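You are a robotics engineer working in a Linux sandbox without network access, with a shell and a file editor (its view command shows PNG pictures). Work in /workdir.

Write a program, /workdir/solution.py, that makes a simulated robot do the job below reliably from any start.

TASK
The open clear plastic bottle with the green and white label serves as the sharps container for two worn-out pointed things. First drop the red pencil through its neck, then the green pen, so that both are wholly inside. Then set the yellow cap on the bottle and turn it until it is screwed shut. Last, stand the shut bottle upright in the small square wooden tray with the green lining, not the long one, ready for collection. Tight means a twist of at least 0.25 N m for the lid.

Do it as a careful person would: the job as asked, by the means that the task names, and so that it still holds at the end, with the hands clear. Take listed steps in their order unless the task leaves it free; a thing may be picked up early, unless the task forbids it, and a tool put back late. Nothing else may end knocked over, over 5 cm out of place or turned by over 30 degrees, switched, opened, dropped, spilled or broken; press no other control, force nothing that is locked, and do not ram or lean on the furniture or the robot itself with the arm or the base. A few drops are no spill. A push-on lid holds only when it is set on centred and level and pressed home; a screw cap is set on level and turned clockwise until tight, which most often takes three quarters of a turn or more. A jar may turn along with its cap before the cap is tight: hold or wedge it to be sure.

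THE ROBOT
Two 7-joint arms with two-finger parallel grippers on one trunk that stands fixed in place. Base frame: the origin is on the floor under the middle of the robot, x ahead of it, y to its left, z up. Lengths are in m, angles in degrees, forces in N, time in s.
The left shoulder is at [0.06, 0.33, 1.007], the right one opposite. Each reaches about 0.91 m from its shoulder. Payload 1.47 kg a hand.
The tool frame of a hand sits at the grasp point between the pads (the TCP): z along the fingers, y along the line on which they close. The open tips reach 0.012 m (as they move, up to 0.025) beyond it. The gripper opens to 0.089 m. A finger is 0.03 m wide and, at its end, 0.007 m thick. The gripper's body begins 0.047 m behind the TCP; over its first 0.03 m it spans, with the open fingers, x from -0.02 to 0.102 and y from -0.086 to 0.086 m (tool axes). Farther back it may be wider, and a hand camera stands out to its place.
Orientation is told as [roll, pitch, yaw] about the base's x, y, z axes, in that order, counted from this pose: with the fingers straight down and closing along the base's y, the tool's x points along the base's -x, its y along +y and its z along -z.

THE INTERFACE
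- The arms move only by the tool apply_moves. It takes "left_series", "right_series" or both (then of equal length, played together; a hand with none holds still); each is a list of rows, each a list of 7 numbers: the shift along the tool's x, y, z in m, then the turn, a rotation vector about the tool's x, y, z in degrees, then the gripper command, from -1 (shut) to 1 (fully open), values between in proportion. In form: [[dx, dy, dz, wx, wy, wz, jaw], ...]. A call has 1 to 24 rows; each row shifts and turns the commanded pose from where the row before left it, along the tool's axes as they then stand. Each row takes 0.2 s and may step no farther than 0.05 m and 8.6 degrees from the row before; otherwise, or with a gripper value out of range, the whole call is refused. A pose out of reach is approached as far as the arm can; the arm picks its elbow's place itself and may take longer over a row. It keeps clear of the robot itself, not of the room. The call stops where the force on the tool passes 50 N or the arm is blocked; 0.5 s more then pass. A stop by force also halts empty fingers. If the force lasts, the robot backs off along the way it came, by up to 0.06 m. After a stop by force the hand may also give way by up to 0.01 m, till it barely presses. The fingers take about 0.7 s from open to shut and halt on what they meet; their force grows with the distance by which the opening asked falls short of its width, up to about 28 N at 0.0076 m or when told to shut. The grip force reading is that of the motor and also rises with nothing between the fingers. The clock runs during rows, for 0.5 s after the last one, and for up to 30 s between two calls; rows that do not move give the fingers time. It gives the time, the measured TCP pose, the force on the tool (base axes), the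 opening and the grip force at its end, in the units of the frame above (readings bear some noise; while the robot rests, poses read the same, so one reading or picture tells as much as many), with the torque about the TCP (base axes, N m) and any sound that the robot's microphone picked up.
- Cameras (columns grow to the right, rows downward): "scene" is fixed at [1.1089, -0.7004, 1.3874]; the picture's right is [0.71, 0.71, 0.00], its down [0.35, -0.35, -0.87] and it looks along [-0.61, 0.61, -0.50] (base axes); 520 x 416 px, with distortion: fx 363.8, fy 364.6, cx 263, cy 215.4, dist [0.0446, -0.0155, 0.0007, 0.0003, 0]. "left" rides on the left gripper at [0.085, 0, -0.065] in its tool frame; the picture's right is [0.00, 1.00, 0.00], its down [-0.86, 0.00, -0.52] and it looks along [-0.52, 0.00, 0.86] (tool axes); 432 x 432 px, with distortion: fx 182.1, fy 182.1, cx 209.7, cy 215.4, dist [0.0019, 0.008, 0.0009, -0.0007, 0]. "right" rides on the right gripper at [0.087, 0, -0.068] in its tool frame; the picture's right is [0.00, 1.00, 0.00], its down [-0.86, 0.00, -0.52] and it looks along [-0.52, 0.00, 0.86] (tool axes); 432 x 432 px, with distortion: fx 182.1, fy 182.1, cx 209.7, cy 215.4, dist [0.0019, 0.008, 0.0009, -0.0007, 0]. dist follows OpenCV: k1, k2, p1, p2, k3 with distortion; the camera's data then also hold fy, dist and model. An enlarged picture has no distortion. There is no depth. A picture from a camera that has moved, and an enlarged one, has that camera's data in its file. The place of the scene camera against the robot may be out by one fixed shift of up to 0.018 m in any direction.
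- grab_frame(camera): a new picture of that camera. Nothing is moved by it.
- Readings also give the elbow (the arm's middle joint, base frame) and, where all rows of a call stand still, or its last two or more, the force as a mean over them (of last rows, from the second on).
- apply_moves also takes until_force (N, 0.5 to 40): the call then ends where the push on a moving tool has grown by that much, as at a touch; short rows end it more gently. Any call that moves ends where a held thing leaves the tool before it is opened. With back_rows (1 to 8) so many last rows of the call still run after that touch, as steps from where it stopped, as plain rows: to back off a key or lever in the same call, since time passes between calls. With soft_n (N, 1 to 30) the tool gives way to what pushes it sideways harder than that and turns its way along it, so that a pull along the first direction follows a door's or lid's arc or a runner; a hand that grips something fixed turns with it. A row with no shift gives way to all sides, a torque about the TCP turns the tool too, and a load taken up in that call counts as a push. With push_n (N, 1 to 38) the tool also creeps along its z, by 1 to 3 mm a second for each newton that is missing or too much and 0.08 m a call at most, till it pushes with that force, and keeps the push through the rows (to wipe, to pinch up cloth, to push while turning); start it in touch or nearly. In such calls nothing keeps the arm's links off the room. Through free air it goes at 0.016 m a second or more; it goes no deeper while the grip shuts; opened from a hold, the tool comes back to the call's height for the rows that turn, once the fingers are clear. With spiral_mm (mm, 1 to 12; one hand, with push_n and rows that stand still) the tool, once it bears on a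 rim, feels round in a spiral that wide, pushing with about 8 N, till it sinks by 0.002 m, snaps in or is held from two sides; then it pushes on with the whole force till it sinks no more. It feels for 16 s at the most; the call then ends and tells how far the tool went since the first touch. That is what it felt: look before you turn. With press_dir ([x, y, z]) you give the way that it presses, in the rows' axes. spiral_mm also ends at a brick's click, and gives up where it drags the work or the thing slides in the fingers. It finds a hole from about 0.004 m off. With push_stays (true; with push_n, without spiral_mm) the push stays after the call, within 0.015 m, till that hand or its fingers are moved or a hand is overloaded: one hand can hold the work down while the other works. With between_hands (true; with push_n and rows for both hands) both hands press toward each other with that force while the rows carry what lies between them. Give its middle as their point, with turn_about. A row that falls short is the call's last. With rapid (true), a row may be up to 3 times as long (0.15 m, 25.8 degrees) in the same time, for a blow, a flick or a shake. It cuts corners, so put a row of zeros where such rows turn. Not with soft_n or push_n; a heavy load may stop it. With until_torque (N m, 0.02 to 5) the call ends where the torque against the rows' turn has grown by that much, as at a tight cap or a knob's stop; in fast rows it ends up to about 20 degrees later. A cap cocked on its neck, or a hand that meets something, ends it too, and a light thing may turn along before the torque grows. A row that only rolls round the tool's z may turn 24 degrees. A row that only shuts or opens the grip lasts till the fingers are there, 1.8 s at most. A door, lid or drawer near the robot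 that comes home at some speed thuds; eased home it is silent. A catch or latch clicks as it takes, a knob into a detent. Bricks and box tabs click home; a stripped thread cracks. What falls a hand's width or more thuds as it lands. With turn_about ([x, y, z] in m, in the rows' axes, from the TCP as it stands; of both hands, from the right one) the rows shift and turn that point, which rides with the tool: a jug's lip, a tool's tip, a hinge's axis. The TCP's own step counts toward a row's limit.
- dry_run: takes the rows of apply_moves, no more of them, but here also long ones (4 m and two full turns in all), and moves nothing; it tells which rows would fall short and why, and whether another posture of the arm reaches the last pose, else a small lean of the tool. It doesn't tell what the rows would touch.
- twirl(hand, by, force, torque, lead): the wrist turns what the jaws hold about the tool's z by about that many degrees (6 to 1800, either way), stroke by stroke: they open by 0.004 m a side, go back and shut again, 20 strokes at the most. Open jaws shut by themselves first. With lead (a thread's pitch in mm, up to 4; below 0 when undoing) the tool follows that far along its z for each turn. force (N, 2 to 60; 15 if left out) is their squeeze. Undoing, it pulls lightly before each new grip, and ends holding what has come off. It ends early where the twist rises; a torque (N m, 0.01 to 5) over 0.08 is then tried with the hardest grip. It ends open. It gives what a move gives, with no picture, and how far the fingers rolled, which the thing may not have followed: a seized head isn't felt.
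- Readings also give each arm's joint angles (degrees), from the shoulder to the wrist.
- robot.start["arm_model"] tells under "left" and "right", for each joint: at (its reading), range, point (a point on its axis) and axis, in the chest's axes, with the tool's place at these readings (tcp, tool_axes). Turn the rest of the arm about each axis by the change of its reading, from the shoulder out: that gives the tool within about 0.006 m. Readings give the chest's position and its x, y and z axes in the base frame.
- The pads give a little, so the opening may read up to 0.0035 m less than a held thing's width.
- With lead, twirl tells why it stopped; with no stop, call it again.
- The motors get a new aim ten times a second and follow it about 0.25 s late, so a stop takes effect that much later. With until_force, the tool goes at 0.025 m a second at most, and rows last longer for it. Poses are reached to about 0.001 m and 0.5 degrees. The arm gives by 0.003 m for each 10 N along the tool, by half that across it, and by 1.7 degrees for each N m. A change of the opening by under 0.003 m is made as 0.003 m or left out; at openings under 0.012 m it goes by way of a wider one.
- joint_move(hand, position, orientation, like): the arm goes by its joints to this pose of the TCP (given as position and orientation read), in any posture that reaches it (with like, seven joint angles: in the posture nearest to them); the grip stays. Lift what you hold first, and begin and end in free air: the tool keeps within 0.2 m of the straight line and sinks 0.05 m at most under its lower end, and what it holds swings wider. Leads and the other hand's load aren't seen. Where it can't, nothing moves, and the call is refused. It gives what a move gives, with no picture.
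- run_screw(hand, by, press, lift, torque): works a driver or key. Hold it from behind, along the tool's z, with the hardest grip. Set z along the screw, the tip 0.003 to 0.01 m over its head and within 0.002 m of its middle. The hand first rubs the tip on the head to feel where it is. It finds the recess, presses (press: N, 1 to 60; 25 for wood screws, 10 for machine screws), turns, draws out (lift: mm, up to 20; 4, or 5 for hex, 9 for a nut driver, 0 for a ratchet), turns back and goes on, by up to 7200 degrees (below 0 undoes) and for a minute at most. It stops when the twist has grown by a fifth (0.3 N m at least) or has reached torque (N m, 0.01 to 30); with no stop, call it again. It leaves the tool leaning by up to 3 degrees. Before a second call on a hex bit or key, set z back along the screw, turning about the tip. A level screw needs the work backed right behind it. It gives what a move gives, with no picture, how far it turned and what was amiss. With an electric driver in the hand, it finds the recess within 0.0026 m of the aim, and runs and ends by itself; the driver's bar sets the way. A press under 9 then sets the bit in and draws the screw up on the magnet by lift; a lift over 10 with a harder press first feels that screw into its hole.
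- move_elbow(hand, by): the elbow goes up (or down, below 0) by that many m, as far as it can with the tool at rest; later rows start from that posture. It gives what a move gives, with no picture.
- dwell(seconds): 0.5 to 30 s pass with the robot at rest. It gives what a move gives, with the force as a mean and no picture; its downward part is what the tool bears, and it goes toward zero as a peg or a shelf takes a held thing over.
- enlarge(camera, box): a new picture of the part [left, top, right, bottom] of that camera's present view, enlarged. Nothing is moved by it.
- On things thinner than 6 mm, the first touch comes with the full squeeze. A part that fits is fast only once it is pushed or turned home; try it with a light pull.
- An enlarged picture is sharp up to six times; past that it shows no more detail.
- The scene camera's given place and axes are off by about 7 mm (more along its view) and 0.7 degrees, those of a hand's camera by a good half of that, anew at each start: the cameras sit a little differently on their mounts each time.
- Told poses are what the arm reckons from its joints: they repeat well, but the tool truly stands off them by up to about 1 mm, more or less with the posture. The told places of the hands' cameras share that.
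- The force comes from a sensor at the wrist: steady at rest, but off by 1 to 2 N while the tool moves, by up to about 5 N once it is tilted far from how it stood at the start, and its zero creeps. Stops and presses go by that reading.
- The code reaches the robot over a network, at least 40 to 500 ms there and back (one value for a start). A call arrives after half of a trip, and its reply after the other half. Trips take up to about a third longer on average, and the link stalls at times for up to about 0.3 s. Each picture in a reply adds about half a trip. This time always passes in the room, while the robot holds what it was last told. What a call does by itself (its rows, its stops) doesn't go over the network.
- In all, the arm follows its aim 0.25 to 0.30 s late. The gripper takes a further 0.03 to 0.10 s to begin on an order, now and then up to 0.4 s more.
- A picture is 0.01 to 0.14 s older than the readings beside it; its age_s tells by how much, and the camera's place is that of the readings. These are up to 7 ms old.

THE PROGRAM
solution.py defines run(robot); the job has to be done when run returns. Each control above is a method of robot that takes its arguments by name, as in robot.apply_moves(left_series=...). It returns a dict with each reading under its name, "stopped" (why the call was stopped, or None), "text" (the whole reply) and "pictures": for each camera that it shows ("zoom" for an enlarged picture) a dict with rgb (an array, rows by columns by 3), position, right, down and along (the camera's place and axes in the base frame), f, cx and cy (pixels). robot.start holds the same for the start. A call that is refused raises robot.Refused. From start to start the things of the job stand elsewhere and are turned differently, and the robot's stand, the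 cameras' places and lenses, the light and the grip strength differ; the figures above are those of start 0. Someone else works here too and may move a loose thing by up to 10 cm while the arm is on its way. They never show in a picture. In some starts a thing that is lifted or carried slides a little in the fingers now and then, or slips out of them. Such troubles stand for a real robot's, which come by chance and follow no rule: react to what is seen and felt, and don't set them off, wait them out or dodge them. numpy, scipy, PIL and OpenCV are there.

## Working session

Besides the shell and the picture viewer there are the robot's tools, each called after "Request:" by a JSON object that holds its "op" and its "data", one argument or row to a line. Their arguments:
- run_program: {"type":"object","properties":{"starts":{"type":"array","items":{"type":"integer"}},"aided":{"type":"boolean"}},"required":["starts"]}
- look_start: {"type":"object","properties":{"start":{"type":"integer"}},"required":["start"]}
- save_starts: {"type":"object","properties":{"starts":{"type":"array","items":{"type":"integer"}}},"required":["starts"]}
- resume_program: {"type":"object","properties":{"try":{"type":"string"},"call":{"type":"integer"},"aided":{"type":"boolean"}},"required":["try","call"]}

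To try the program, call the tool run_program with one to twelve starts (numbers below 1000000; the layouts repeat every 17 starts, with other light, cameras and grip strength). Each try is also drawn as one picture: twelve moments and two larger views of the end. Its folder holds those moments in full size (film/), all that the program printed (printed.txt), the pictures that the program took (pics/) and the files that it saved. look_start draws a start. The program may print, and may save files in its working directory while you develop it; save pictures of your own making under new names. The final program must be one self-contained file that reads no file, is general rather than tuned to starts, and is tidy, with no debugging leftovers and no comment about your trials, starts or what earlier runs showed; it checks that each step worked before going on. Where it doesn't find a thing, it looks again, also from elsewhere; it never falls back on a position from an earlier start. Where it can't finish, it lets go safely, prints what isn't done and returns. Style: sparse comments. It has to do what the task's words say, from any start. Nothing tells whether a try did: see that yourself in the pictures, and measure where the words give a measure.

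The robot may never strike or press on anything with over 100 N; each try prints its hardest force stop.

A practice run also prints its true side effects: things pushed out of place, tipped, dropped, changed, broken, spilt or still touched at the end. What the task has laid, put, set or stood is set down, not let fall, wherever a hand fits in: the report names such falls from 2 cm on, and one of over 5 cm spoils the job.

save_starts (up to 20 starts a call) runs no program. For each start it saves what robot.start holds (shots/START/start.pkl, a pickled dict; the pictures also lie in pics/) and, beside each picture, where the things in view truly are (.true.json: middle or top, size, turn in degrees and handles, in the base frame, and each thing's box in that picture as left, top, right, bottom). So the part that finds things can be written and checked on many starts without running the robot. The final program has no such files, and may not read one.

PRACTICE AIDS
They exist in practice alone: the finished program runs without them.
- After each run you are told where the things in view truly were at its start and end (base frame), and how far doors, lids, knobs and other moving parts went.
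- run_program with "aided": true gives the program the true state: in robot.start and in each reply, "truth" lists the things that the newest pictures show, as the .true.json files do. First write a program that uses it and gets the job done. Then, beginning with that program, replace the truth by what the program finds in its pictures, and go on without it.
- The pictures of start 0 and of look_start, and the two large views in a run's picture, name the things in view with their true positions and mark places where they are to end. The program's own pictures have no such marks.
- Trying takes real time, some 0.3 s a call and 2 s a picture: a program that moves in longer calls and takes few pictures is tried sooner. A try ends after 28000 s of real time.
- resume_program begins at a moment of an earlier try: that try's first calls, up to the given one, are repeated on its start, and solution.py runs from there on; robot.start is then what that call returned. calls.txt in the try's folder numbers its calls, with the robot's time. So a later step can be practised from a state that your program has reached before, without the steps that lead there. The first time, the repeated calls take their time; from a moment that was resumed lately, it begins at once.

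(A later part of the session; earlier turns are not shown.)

```bash
cd /workdir; python3 -c "
import pickle,numpy as np
from scipy.spatial.transform import Rotation as Ro
np.set_printoptions(precision=4,suppress=True,linewidth=200)
for s in range(17):
    d=pickle.load(open(f'shots/{s}/start.pkl','rb'))
    for h in ['left','right']:
        R=Ro.from_euler('xyz',d[h+'_orientation'],degrees=True).as_matrix()@np.diag([-1,1,-1.])
        p=d['pictures'][h]
        print(s,h,R.T@(p['position']-d[h+'_position']),R.T@p['along'],R.T@p['right'],p['f'],p['cx'],p['cy'],p['rgb'].shape,p['dist'], d[h+'_joint angles'])
    print(d['pictures']['scene']['rgb'].shape)
"
```

```text
0 left [ 0.0861  0.0006 -0.065 ] [-0.5183  0.0001  0.8552] [-0.002   1.     -0.0014] 182.1 209.7 215.4 (432, 432, 3) [ 0.0019  0.008   0.0009 -0.0007  0.    ] [63.0, -22.0, -23.0, 97.9, -8.6, 102.2, -140.4]
0 right [ 0.0863 -0.0006 -0.0675] [-0.5176 -0.0007  0.8555] [-0.0013  1.      0.    ] 182.1 209.7 215.4 (432, 432, 3) [ 0.0019  0.008   0.0009 -0.0007  0.    ] [72.1, -20.6, -29.1, 89.2, -10.5, 108.6, -138.7]
(416, 520, 3)
1 left [ 0.0869 -0.0009 -0.068 ] [-0.5173  0.0002  0.8557] [-0.0001  1.     -0.0003] 182.1 209.7 215.4 (432, 432, 3) [ 0.0019  0.008   0.0009 -0.0007  0.    ] [57.7, -16.6, -19.9, 85.6, -6.0, 109.9, -143.4]
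1 right [ 0.0862  0.0001 -0.0678] [-0.518   0.0011  0.8554] [ 0.0002  1.     -0.0012] 182.1 209.7 215.4 (432, 432, 3) [ 0.0019  0.008   0.0009 -0.0007  0.    ] [60.7, -19.8, -21.2, 99.5, -7.1, 99.0, -140.4]
(416, 520, 3)
2 left [ 0.0857 -0.0004 -0.0675] [-0.5153  0.0007  0.8571] [ 0.0006  1.     -0.0004] 182.1 209.7 215.4 (432, 432, 3) [ 0.0019  0.008   0.0009 -0.0007  0.    ] [52.2, -11.6, -14.2, 86.7, -3.0, 104.5, -142.5]
2 right [ 0.087   0.0007 -0.0674] [-0.5157  0.0017  0.8568] [ 0.0017  1.     -0.001 ] 182.1 209.7 215.4 (432, 432, 3) [ 0.0019  0.008   0.0009 -0.0007  0.    ] [65.8, -32.8, -24.4, 104.5, -13.4, 105.3, -138.8]
(416, 520, 3)
3 left [ 0.0865  0.0009 -0.0679] [-0.5173  0.0008  0.8558] [ 0.0003  1.     -0.0007] 182.1 209.7 215.4 (432, 432, 3) [ 0.0019  0.008   0.0009 -0.0007  0.    ] [55.7, -15.3, -18.4, 84.7, -5.2, 109.7, -144.0]
3 right [ 0.087  -0.0007 -0.0675] [-0.5175 -0.0004  0.8557] [0.0001 1.     0.0005] 182.1 209.7 215.4 (432, 432, 3) [ 0.0019  0.008   0.0009 -0.0007  0.    ] [68.3, -28.3, -26.1, 100.6, -12.5, 104.8, -138.3]
(416, 520, 3)
4 left [ 0.0856 -0.0006 -0.0674] [-0.5162 -0.0014  0.8565] [-0.0018  1.      0.0006] 182.1 209.7 215.4 (432, 432, 3) [ 0.0019  0.008   0.0009 -0.0007  0.    ] [71.3, -28.5, -26.9, 89.1, -13.9, 116.1, -138.9]
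4 right [ 0.0868  0.0008 -0.0673] [-0.5162 -0.0003  0.8564] [-0.001   1.     -0.0004] 182.1 209.7 215.4 (432, 432, 3) [ 0.0019  0.008   0.0009 -0.0007  0.    ] [41.0, -7.4, 5.5, 75.6, 0.8, 111.8, -133.2]
(416, 520, 3)
5 left [ 0.0871  0.0008 -0.0676] [-0.5179  0.0007  0.8555] [ 0.0005  1.     -0.0004] 182.1 209.7 215.4 (432, 432, 3) [ 0.0019  0.008   0.0009 -0.0007  0.    ] [34.9, -9.7, 1.4, 88.0, 0.2, 101.5, -143.7]
5 right [ 0.087  -0.0006 -0.0675] [-0.5181  0.0001  0.8553] [0.0004 1.     0.0001] 182.1 209.7 215.4 (432, 432, 3) [ 0.0019  0.008   0.0009 -0.0007  0.    ] [72.5, -21.9, -29.1, 79.9, -12.0, 118.9, -140.7]
(416, 520, 3)
6 left [ 0.0877  0.0008 -0.0674] [-0.5182 -0.0014  0.8552] [0.0006 1.     0.002 ] 182.1 209.7 215.4 (432, 432, 3) [ 0.0019  0.008   0.0009 -0.0007  0.    ] [62.9, -16.0, -23.4, 85.7, -6.7, 108.9, -141.8]
6 right [ 0.0866 -0.0006 -0.0676] [-0.5179 -0.001   0.8554] [0.0003 1.     0.0014] 182.1 209.7 215.4 (432, 432, 3) [ 0.0019  0.008   0.0009 -0.0007  0.    ] [68.3, -21.8, -26.6, 91.9, -10.0, 107.5, -139.6]
(416, 520, 3)
7 left [ 0.087   0.0012 -0.0679] [-0.517   0.0007  0.856 ] [-0.0006  1.     -0.0011] 182.1 209.7 215.4 (432, 432, 3) [ 0.0019  0.008   0.0009 -0.0007  0.    ] [52.2, -16.6, -16.7, 82.6, -5.2, 113.2, -145.9]
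7 right [ 0.0869 -0.0011 -0.0675] [-0.5179  0.0004  0.8555] [-0.001   1.     -0.0012] 182.1 209.7 215.4 (432, 432, 3) [ 0.0019  0.008   0.0009 -0.0007  0.    ] [72.1, -19.8, -29.4, 83.3, -10.4, 113.6, -140.1]
(416, 520, 3)
8 left [ 0.0866 -0.0009 -0.0674] [-0.5177  0.0006  0.8556] [ 0.0006  1.     -0.0002] 182.1 209.7 215.4 (432, 432, 3) [ 0.0019  0.008   0.0009 -0.0007  0.    ] [55.7, -21.1, -19.1, 86.3, -7.4, 113.5, -145.2]
8 right [ 0.0864  0.0006 -0.0674] [-0.5177 -0.0008  0.8556] [0.0008 1.     0.0013] 182.1 209.7 215.4 (432, 432, 3) [ 0.0019  0.008   0.0009 -0.0007  0.    ] [44.7, -11.0, -8.2, 86.1, -1.6, 104.8, -143.7]
(416, 520, 3)
9 left [ 0.087  -0.0013 -0.0673] [-0.5157  0.0006  0.8568] [-0.0001  1.     -0.0008] 182.1 209.7 215.4 (432, 432, 3) [ 0.0019  0.008   0.0009 -0.0007  0.    ] [77.6, -33.7, -29.9, 99.3, -17.1, 110.0, -134.0]
9 right [ 0.0855  0.0006 -0.0674] [-0.5163  0.0008  0.8564] [ 0.0002  1.     -0.0008] 182.1 209.7 215.4 (432, 432, 3) [ 0.0019  0.008   0.0009 -0.0007  0.    ] [50.9, -12.1, -13.8, 84.9, -3.0, 106.8, -143.5]
(416, 520, 3)
10 left [ 0.0864  0.0009 -0.0675] [-0.5174 -0.0014  0.8557] [-0.0001  1.      0.0015] 182.1 209.7 215.4 (432, 432, 3) [ 0.0019  0.008   0.0009 -0.0007  0.    ] [41.6, -9.2, -5.5, 81.7, -1.0, 107.4, -144.2]
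10 right [ 0.0871 -0.0005 -0.0679] [-0.5176 -0.0001  0.8557] [0.0008 1.     0.0006] 182.1 209.7 215.4 (432, 432, 3) [ 0.0019  0.008   0.0009 -0.0007  0.    ] [58.8, -13.8, -20.4, 84.2, -5.1, 108.8, -142.7]
(416, 520, 3)
11 left [ 0.0854  0.0003 -0.0675] [-0.5176 -0.0004  0.8556] [-0.0007  1.      0.    ] 182.1 209.7 215.4 (432, 432, 3) [ 0.0019  0.008   0.0009 -0.0007  0.    ] [40.7, -10.3, -3.2, 91.5, -0.6, 98.8, -142.6]
11 right [ 0.0874 -0.0001 -0.0676] [-0.5176 -0.0004  0.8557] [-0.0004  1.      0.0002] 182.1 209.7 215.4 (432, 432, 3) [ 0.0019  0.008   0.0009 -0.0007  0.    ] [68.7, -21.6, -26.9, 89.9, -10.1, 109.2, -139.9]
(416, 520, 3)
12 left [ 0.0866 -0.0014 -0.0677] [-0.5165 -0.0011  0.8563] [-0.0021  1.     -0.    ] 182.1 209.7 215.4 (432, 432, 3) [ 0.0019  0.008   0.0009 -0.0007  0.    ] [55.7, -18.1, -9.3, 85.1, -3.0, 112.7, -134.2]
12 right [ 0.0856  0.0009 -0.0673] [-0.5169 -0.0017  0.856 ] [-0.003   1.      0.0001] 182.1 209.7 215.4 (432, 432, 3) [ 0.0019  0.008   0.0009 -0.0007  0.    ] [51.6, -14.9, -13.8, 94.6, -3.6, 99.8, -142.3]
(416, 520, 3)
13 left [ 0.0854  0.     -0.0675] [-0.5167  0.0009  0.8561] [-0.0001  1.     -0.0011] 182.1 209.7 215.4 (432, 432, 3) [ 0.0019  0.008   0.0009 -0.0007  0.    ] [42.3, -12.6, -5.5, 93.8, -1.2, 98.7, -143.3]
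13 right [ 0.0873  0.0002 -0.0676] [-0.5173  0.0011  0.8558] [ 0.0007  1.     -0.0009] 182.1 209.7 215.4 (432, 432, 3) [ 0.0019  0.008   0.0009 -0.0007  0.    ] [74.3, -26.9, -28.9, 86.8, -14.1, 116.4, -138.2]
(416, 520, 3)
14 left [ 0.0854  0.0001 -0.0675] [-0.5177  0.0007  0.8556] [-0.0004  1.     -0.0011] 182.1 209.7 215.4 (432, 432, 3) [ 0.0019  0.008   0.0009 -0.0007  0.    ] [50.6, -24.6, -15.1, 104.8, -6.3, 99.0, -144.1]
14 right [ 0.0873  0.0005 -0.0676] [-0.5169 -0.0002  0.8561] [-0.0013  1.     -0.0006] 182.1 209.7 215.4 (432, 432, 3) [ 0.0019  0.008   0.0009 -0.0007  0.    ] [42.4, -11.3, -5.3, 91.4, -1.0, 99.9, -143.0]
(416, 520, 3)
15 left [ 0.0872  0.0006 -0.0676] [-0.5169  0.0003  0.8561] [0.0018 1.     0.0007] 182.1 209.7 215.4 (432, 432, 3) [ 0.0019  0.008   0.0009 -0.0007  0.    ] [56.9, -29.4, -19.5, 96.6, -10.1, 111.1, -143.9]
15 right [ 0.0865 -0.0008 -0.0674] [-0.5173  0.0002  0.8558] [0.0006 1.     0.0001] 182.1 209.7 215.4 (432, 432, 3) [ 0.0019  0.008   0.0009 -0.0007  0.    ] [62.7, -15.3, -23.2, 86.2, -6.2, 107.9, -141.6]
(416, 520, 3)
16 left [ 0.0875  0.0004 -0.0678] [-0.5168 -0.0002  0.856 ] [0.     1.0001 0.0005] 182.1 209.7 215.4 (432, 432, 3) [ 0.0019  0.008   0.0009 -0.0007  0.    ] [68.4, -22.7, -26.8, 89.3, -10.3, 110.6, -140.6]
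16 right [ 0.0862 -0.0003 -0.0676] [-0.5178 -0.0004  0.8555] [-0.0008  1.     -0.0001] 182.1 209.7 215.4 (432, 432, 3) [ 0.0019  0.008   0.0009 -0.0007  0.    ] [67.2, -22.0, -25.8, 91.8, -9.8, 108.0, -140.1]
(416, 520, 3)
```

```bash
mkdir -p /workdir/dev && cd /workdir/dev && cat > lib0.py <<'EOF'
import numpy as np, cv2, pickle
from scipy.spatial.transform import Rotation as Rot
np.set_printoptions(precision=4, suppress=True, linewidth=200)
DOWN = np.diag([-1.0, 1.0, -1.0])
def rot(yaw=0, pitch=0, roll=0):
    return Rot.from_euler('xyz', [roll, pitch, yaw], degrees=True).as_matrix() @ DOWN
class Bot:
    def __init__(s, robot):
        s.r = robot; s.st = dict(robot.start); s.jaw = {'left': 1.0, 'right': 1.0}; s.log = []
        s.truth = {}
        s.upd(robot.start)
    def upd(s, rep):
        for k, v in rep.items():
            s.st[k] = v
        for t in rep.get('truth', []) or []:
            s.truth[t['name']] = t
        return rep
    def pose(s, h):
        r, p, y = s.st[h + '_orientation']
        return np.array(s.st[h + '_position'], float), rot(y, p, r)
    def rows(s, p0, R0, p, R, jaw, step=0.04, ang=8.0, nmin=1):
        rv = Rot.from_matrix(R0.T @ R).as_rotvec()
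        n = int(max(nmin, np.ceil(np.linalg.norm(p - p0) / step), np.ceil(np.degrees(np.linalg.norm(rv)) / ang)))
        out = []
        for i in range(n):
            Ri = R0 @ Rot.from_rotvec(rv * i / n).as_matrix()
            out.append([float(v) for v in [*(Ri.T @ (p - p0) / n), *np.degrees(rv / n), jaw]])
        return out
    def go(s, h, p=None, R=None, jaw=None, step=0.04, ang=8.0, nmin=1, **kw):
        p0, R0 = s.pose(h)
        p = p0 if p is None else np.array(p, float); R = R0 if R is None else R
        if jaw is not None: s.jaw[h] = jaw
        rows = s.rows(p0, R0, p, R, s.jaw[h], step, ang, nmin)
        for i in range(0, len(rows), 24):
            rep = s.upd(s.r.apply_moves(**{h + '_series': rows[i:i + 24]}, **kw))
            if rep['stopped']:
                print('STOP', rep['stopped']); break
        p1, R1 = s.pose(h)
        print('go', h, p, 'err', (p1 - p) * 1000, round(np.degrees(Rot.from_matrix(R.T @ R1).magnitude()), 2), s.st[h + '_joint angles'], 'F', s.st[h + '_wrist_force'], s.st[h + '_ft_torque'], 'gap', s.st[h + '_finger_gap'], s.st[h + '_grasp_force'], list(rep.get('pictures', {})), 't', s.st['time'])
        return rep
    def grab(s, c, tag=''):
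        rep = s.upd(s.r.grab_frame(camera=c)); pic = rep['pictures'][c]
        s.log.append((tag, c, pic, {k: v for k, v in s.st.items() if k not in ('pictures', 'arm_model')})); return pic
    def zoom(s, c, box, tag=''):
        rep = s.upd(s.r.enlarge(camera=c, box=[int(round(b)) for b in box])); pic = rep['pictures']['zoom']
        s.log.append((tag, c + 'z', pic, {k: v for k, v in s.st.items() if k not in ('pictures', 'arm_model')})); return pic
    def save(s):
        pickle.dump(s.log, open('log.pkl', 'wb'))
def proj(pic, P):
    d = np.asarray(P, float) - pic['position']
    z = d @ pic['along']
    return np.stack([pic['cx'] + pic['f'] * (d @ pic['right']) / z, pic['cy'] + pic.get('fy', pic['f']) * (d @ pic['down']) / z], -1)
def box(pic, P, half):
    u, v = proj(pic, P); H, W = pic['rgb'].shape[:2]
    u = np.clip(u, half, W - half); v = np.clip(v, half, H - half)
    return [u - half, v - half, u + half, v + half]
EOF
cat > e1.py <<'EOF'
def run(robot):
    b = Bot(robot)
    print(robot.start.get('truth'))
    B = np.array(b.truth['water bottle']['centre']); top = np.array([B[0], B[1], 0.963])
    sc = robot.start['pictures']['scene']
    z = b.zoom('scene', box(sc, B, 42), 'bottle'); print({k: v for k, v in z.items() if k != 'rgb'}, z['rgb'].shape)
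    rep = b.go('left', top + [0, 0, 0.10], rot(0)); print(rep['text']); print(rep.keys())
    p = b.grab('left', 'above'); z = b.zoom('left', box(p, top, 36), 'neck'); print({k: v for k, v in z.items() if k != 'rgb'}, z['rgb'].shape)
    b.go('left', top + [0.0, 0, 0.04], rot(0))
    p = b.grab('left', 'above2'); b.zoom('left', box(p, top, 45), 'neck2')
    b.go('left', top + [0.085, 0, 0.06], rot(0))
    p = b.grab('left', 'above3'); b.zoom('left', box(p, top, 45), 'neck3')
    b.go('left', [0.6, 0.3, 1.03], rot(0))
    b.go('left', [0.6, 0.3, 0.88], rot(0))
    p = b.grab('left', 'tray'); b.zoom('left', [0, 0, 432, 432], 'all')
    for n in ['pencil', 'pen']:
        t = b.truth[n]; c = np.array(t['centre'])
        b.go('right', c + [0, 0, 0.12], rot(0))
        p = b.grab('right', n); b.zoom('right', box(p, c, 90), n)
    b.go('right', jaw=-1, nmin=4)
    b.grab('right', 'shut')
    b.go('right', jaw=0, nmin=4)
    b.grab('right', 'half')
    b.zoom('scene', box(sc, b.pose('right')[0] + [0, 0, 0.08], 100), 'hand')
    b.save()
EOF
cat lib0.py e1.py > ../solution.py
```

```text
(no output)
```

Request:
{"op": "run_program", "data": {
  "starts": [0],
  "aided": true
}}

```text
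start 0: the program ran to its end; ended at 18 s after 25 calls; force stops 0; side effects: none; picture: runs/002_start0/film.png
truly, at the start (base frame, m): pencil middle [0.446, -0.298, 0.754], turned 65.0 degrees; water bottle middle [0.489, 0.134, 0.856], turned 25.0 degrees; pen middle [0.603, -0.491, 0.755], turned 164.0 degrees; weighing tray top [0.626, 0.301, 0.755], turned -93.0 degrees
truly, at the end (base frame, m): pencil middle [0.446, -0.298, 0.754], turned 65.0 degrees; water bottle middle [0.489, 0.134, 0.856], turned 25.0 degrees; pen middle [0.603, -0.491, 0.755], turned 164.0 degrees; weighing tray top [0.626, 0.301, 0.755], turned -93.0 degrees; weighing tray middle [0.626, 0.301, 0.758], turned -93.0 degrees; lid middle [0.58, 0.17, 0.756], turned -90.0 degrees; sponge middle [0.75, 0.315, 0.766]; black king middle [0.808, -0.513, 0.834], turned -96.0 degrees; clock power switch middle [0.721, -0.285, 0.772], slid to 0.014 (shut 0.0, open 0.014); black pawn middle [0.863, -0.462, 0.813], turned -90.0 degrees; black pawn middle [0.864, -0.568, 0.813], turned -90.0 degrees; black rook middle [0.817, -0.686, 0.818], turned -115.0 degrees; clock reset button middle [0.721, -0.237, 0.771], slid to -0.0 (shut 0.0, open 0.003); clock rocker middle [0.769, -0.22, 0.813], turned to -6.0 degrees (shut -6.0, open 6.0); kitchen scale middle [0.85, 0.47, 0.759], turned -90.0 degrees; battery lid catch middle [0.816, -0.258, 0.781], slid to 0.0 (shut 0.0, open 0.009)
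truly, parts that move: clock minutes button slides from 0 (shut) to 3 (open) mm: -0 at the start, -0 to -0 on the way, -0 at the end; kitchen scale tare button slides from 0 (shut) to 2 (open) mm: -0 at the start, -0 to -0 on the way, -0 at the end; clock start button slides from 0 (shut) to 3 (open) mm: -0 at the start, -0 to -0 on the way, -0 at the end; ink pad lid turns from 0 (shut) to 130 (open) degrees: -0 at the start, -0 to -0 on the way, -0 at the end; clock power switch slides from 0 (shut) to 14 (open) mm: 14 at the start, 14 to 14 on the way, 14 at the end; clock reset button slides from 0 (shut) to 3 (open) mm: -0 at the start, -0 to -0 on the way, -0 at the end; clock rocker turns from -6 (shut) to 6 (open) degrees: -6 at the start, -6 to -6 on the way, -6 at the end; battery lid catch slides from 0 (shut) to 9 (open) mm: 0 at the start, 0 to 0 on the way, 0 at the end
right_position: [0.3583, -0.1577, 1.2324]
right_orientation: [0.0, -0.1, -0.1]
right_wrist_force: [-0.3, -0.1, 0.4]
right_ft_torque: [0.01, -0.04, 0.01]
right_finger_gap: 0.0889
right_grasp_force: 0.0
right_joint angles: [72.1, -20.6, -29.1, 89.2, -10.5, 108.6, -138.7]
right_elbow: [0.066, -0.395, 1.2969]
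left joints allow a turn about the tool's z of: [20.0, -330.0]
chest position: [-0.0001, 0.0001, 1.0069]
chest axes: [[1.0, 0.0, 0.0001], [0.0, 1.0, 0.0], [-0.0001, 0.0, 1.0]]
dict_keys(['stopped', 'text', 'time', 'left_position', 'left_orientation', 'left_wrist_force', 'left_ft_torque', 'left_finger_gap', 'left_grasp_force', 'left_joint angles', 'left_elbow', 'right_position', 'right_orientation', 'right_wrist_force', 'right_ft_torque', 'right_finger_gap', 'right_grasp_force', 'right_joint angles', 'right_elbow', "left joints allow a turn about the tool's z of", 'chest position', 'chest axes', 'truth', 'pictures'])
{'position': array([0.403 , 0.135 , 1.1272]), 'right': array([0.0013, 1.    , 0.0011]), 'down': array([ 0.8558, -0.0017,  0.5173]), 'along': array([ 0.5173,  0.0004, -0.8558]), 'f': 1091.6, 'cx': 220.0, 'cy': 284.5, 'age_s': 0.046} (432, 432, 3)
go left [0.489 0.134 1.003] err [ 0.  -0.1  0.2] 0.14 [58.4, -1.1, -33.5, 112.0, -0.7, 68.8, -155.0] F [0.0, -0.1, 0.1] [0.0, -0.01, 0.01] gap 0.0889 0.0 [] t 3.0
go left [0.574 0.134 1.023] err [ 0.1 -0.9  0. ] 0.14 [52.8, 17.5, -38.0, 89.5, 11.0, 76.7, -166.5] F [-0.4, -0.1, 0.1] [-0.01, -0.06, 0.0] gap 0.0889 0.1 [] t 4.3
go left [0.6  0.3  1.03] err [-0.6  0.   0.5] 0.22 [-4.4, 12.4, 8.8, 91.3, -2.1, 76.6, -175.4] F [0.1, -0.2, 0.2] [0.02, 0.01, 0.0] gap 0.0889 0.0 [] t 6.8
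go left [0.6  0.3  0.88] err [0.6 0.4 1. ] 0.2 [-4.7, 18.9, 8.7, 107.5, -3.7, 53.9, -174.3] F [0.0, -0.1, 0.3] [0.01, 0.0, 0.0] gap 0.0889 0.1 [] t 8.9
go right [ 0.446 -0.298  0.874] err [-0.8 -0.5  0.4] 0.1 [70.1, -18.5, -64.5, 141.4, -22.3, 49.0, -158.0] F [-0.2, -0.4, -0.1] [0.05, -0.04, 0.0] gap 0.0889 0.1 [] t 11.8
go right [ 0.603 -0.491  0.875] err [ 0.9  0.8 -0.6] 0.14 [114.8, -40.7, -118.5, 98.9, -39.1, 64.9, -171.7] F [0.0, -0.3, -0.3] [0.05, -0.01, 0.0] gap 0.0889 0.0 [] t 13.9
go right [ 0.6039 -0.4902  0.8744] err [-0.3 -0.5  0.2] 0.24 [114.6, -40.6, -118.5, 99.1, -39.3, 64.7, -171.6] F [-0.1, -0.5, -0.3] [0.07, -0.02, 0.01] gap 0.0 22.8 [] t 16.1
go right [ 0.6036 -0.4907  0.8746] err [0. 0. 0.] 0.0 [114.6, -40.6, -118.5, 99.1, -39.3, 64.7, -171.6] F [-0.1, -0.6, -0.6] [0.09, -0.02, 0.01] gap 0.0444 0.1 [] t 17.9
```

```bash
cd /workdir; ls runs/002_start0 runs/002_start0/pics; head -c 2500 runs/002_start0/printed.txt; cat > dev/mont.py <<'EOF'
import sys, cv2, numpy as np, glob, os
def mont(files, out, cols=3, size=432, gamma=1.0):
    ims=[]
    for f in files:
        im = cv2.imread(f) if isinstance(f,str) else f
        s=size/max(im.shape[:2]); im=cv2.resize(im,None,fx=s,fy=s,interpolation=cv2.INTER_AREA if s<1 else cv2.INTER_CUBIC)
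        if gamma!=1: im=(255*(im/255.)**gamma).astype(np.uint8)
        t=np.zeros((size,size,3),np.uint8); t[:im.shape[0],:im.shape[1]]=im[:size,:size]
        if isinstance(f,str): cv2.putText(t,os.path.basename(f)[:-4],(3,14),0,0.45,(0,255,255),1)
        ims.append(t)
    while len(ims)%cols: ims.append(np.zeros_like(ims[0]))
    cv2.imwrite(out,np.vstack([np.hstack(ims[i:i+cols]) for i in range(0,len(ims),cols)]))
if __name__=='__main__':
    mont(sys.argv[4:], '/workdir/pics/m.png', int(sys.argv[1]), int(sys.argv[2]), float(sys.argv[3]))
EOF
python3 dev/mont.py 4 400 0.8 $(ls runs/002_start0/pics/*.png | grep -v '/000_')
```

```text
runs/002_start0:
calls.txt
film
film.png
log.pkl
pics
printed.txt
solution.py

runs/002_start0/pics:
000_left.json
000_left.png
000_right.json
000_right.png
000_scene.json
000_scene.png
001_zoom.json
001_zoom.png
003_left.json
003_left.png
004_zoom.json
004_zoom.png
006_left.json
006_left.png
007_zoom.json
007_zoom.png
009_left.json
009_left.png
010_zoom.json
010_zoom.png
014_left.json
014_left.png
015_zoom.json
015_zoom.png
018_right.json
018_right.png
019_zoom.json
019_zoom.png
021_right.json
021_right.png
022_zoom.json
022_zoom.png
024_right.json
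024_right.png
027_right.json
027_right.png
028_zoom.json
028_zoom.png
[{'name': 'pencil', 'centre': [0.446, -0.298, 0.754], 'size': [0.172, 0.008, 0.008], 'yaw': 65.0, 'tilt': 0, 'foot_top_z': [0.75, 0.758]}, {'name': 'water bottle', 'centre': [0.489, 0.134, 0.856], 'size': [0.064, 0.064, 0.213], 'yaw': 25.0, 'tilt': 0, 'foot_top_z': [0.75, 0.963]}, {'name': 'pen', 'centre': [0.603, -0.491, 0.755], 'size': [0.142, 0.012, 0.01], 'yaw': 164.0, 'tilt': 0, 'foot_top_z': [0.75, 0.76]}, {'name': 'weighing tray', 'top': [0.626, 0.301, 0.755], 'size': [0.074, 0.074], 'yaw': -93.0}]
{'position': array([ 1.1089, -0.7004,  1.3874]), 'right': array([0.7055, 0.7087, 0.    ]), 'down': array([ 0.3549, -0.3533, -0.8656]), 'along': array([-0.6134,  0.6107, -0.5008]), 'f': 1813.2, 'cx': 21.4, 'cy': 295.0, 'age_s': 0.11} (417, 520, 3)
go left [0.489 0.134 1.063] err [ 0.1  0.4 -0.2] 0.0 [59.3, -1.8, -34.2, 102.9, -1.0, 78.7, -154.7] F [0.3, 0.2, 0.6] [-0.04, 0.02, 0.0] gap 0.0889 0.1 [] t 1.7
time: 1.7
left_position: [0.4891, 0.1344, 1.0628]
left_orientation: [0.0, 0.0, 0.0]
left_wrist_force: [0.3, 0.2, 0.6]
left_ft_torque: [-0.04, 0.02, 0.0]
left_finger_gap: 0.0889
left_grasp_force: 0.1
left_joint angles: [59.3, -1.8, -34.2, 102.9, -1.0, 78.7, -154.7]
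left_elbow: [0.103, 0.3158, 1.3009]
right_position: [0.3583, -0.1577, 1.2324]
right_orientation: [0.0, -0.1, -0.1]
right_wrist_force: [-0.3, -0.1, 0.4]
right_ft_torque: [0.01, -0.04, 0.01]
right_finger_gap: 0.0889
right_grasp_force: 0.0
right_joint angles: [72.1, -20.6, -29.1, 89.2, -10.5, 108.6, -138.7]
right_elbow: [0.066, -0.395, 1.2969]
left joints allow a turn about the tool's z of: [20.0, -330.0]
chest position: [-0.0001, 0.0001, 1.0069]
chest axes: [[1.0, 0.0, 0.0001], [0.0, 1.0, 0.0], [-0.0001, 0.0, 1.0]]
dict_keys(['stopped', 'text', 'time', 'left_position', 'left_orientation', 'left_wrist_force', 'left_ft_torque', 'left_finger_gap', 'left_grasp_force', 'left_joint angles', 'left_elbow', 'right_position', 'right_orientation', 'right_wrist_force', 'right_ft_torque', 'right_finger_gap', 'right_grasp_force', 'right_joint angles', 'right_elbow', "left joints allow a turn about the tool's z of", 'chest position', 'chest axes', 'truth', 'pictures'])
{'position': array([0.403 , 0.135 , 1.1272]), 'right': array([0.0013, 1.    , 0.0011]), 'down': array([ 0.8558, -0.0017,  0.5173]), 'along': array([ 0.5173,  0.0004, -0.8558]), 'f': 1091.6, 'cx': 220.0, 'cy': 284.5, 'age_s': 0.046} (432, 432, 3)
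go left [0.489 0.134 1.003] err [ 0.  -0.1  0.2] 0.14 [58.4, -1.1, -33.5, 112.0, -0.7, 68.8, -155.0] F 
```

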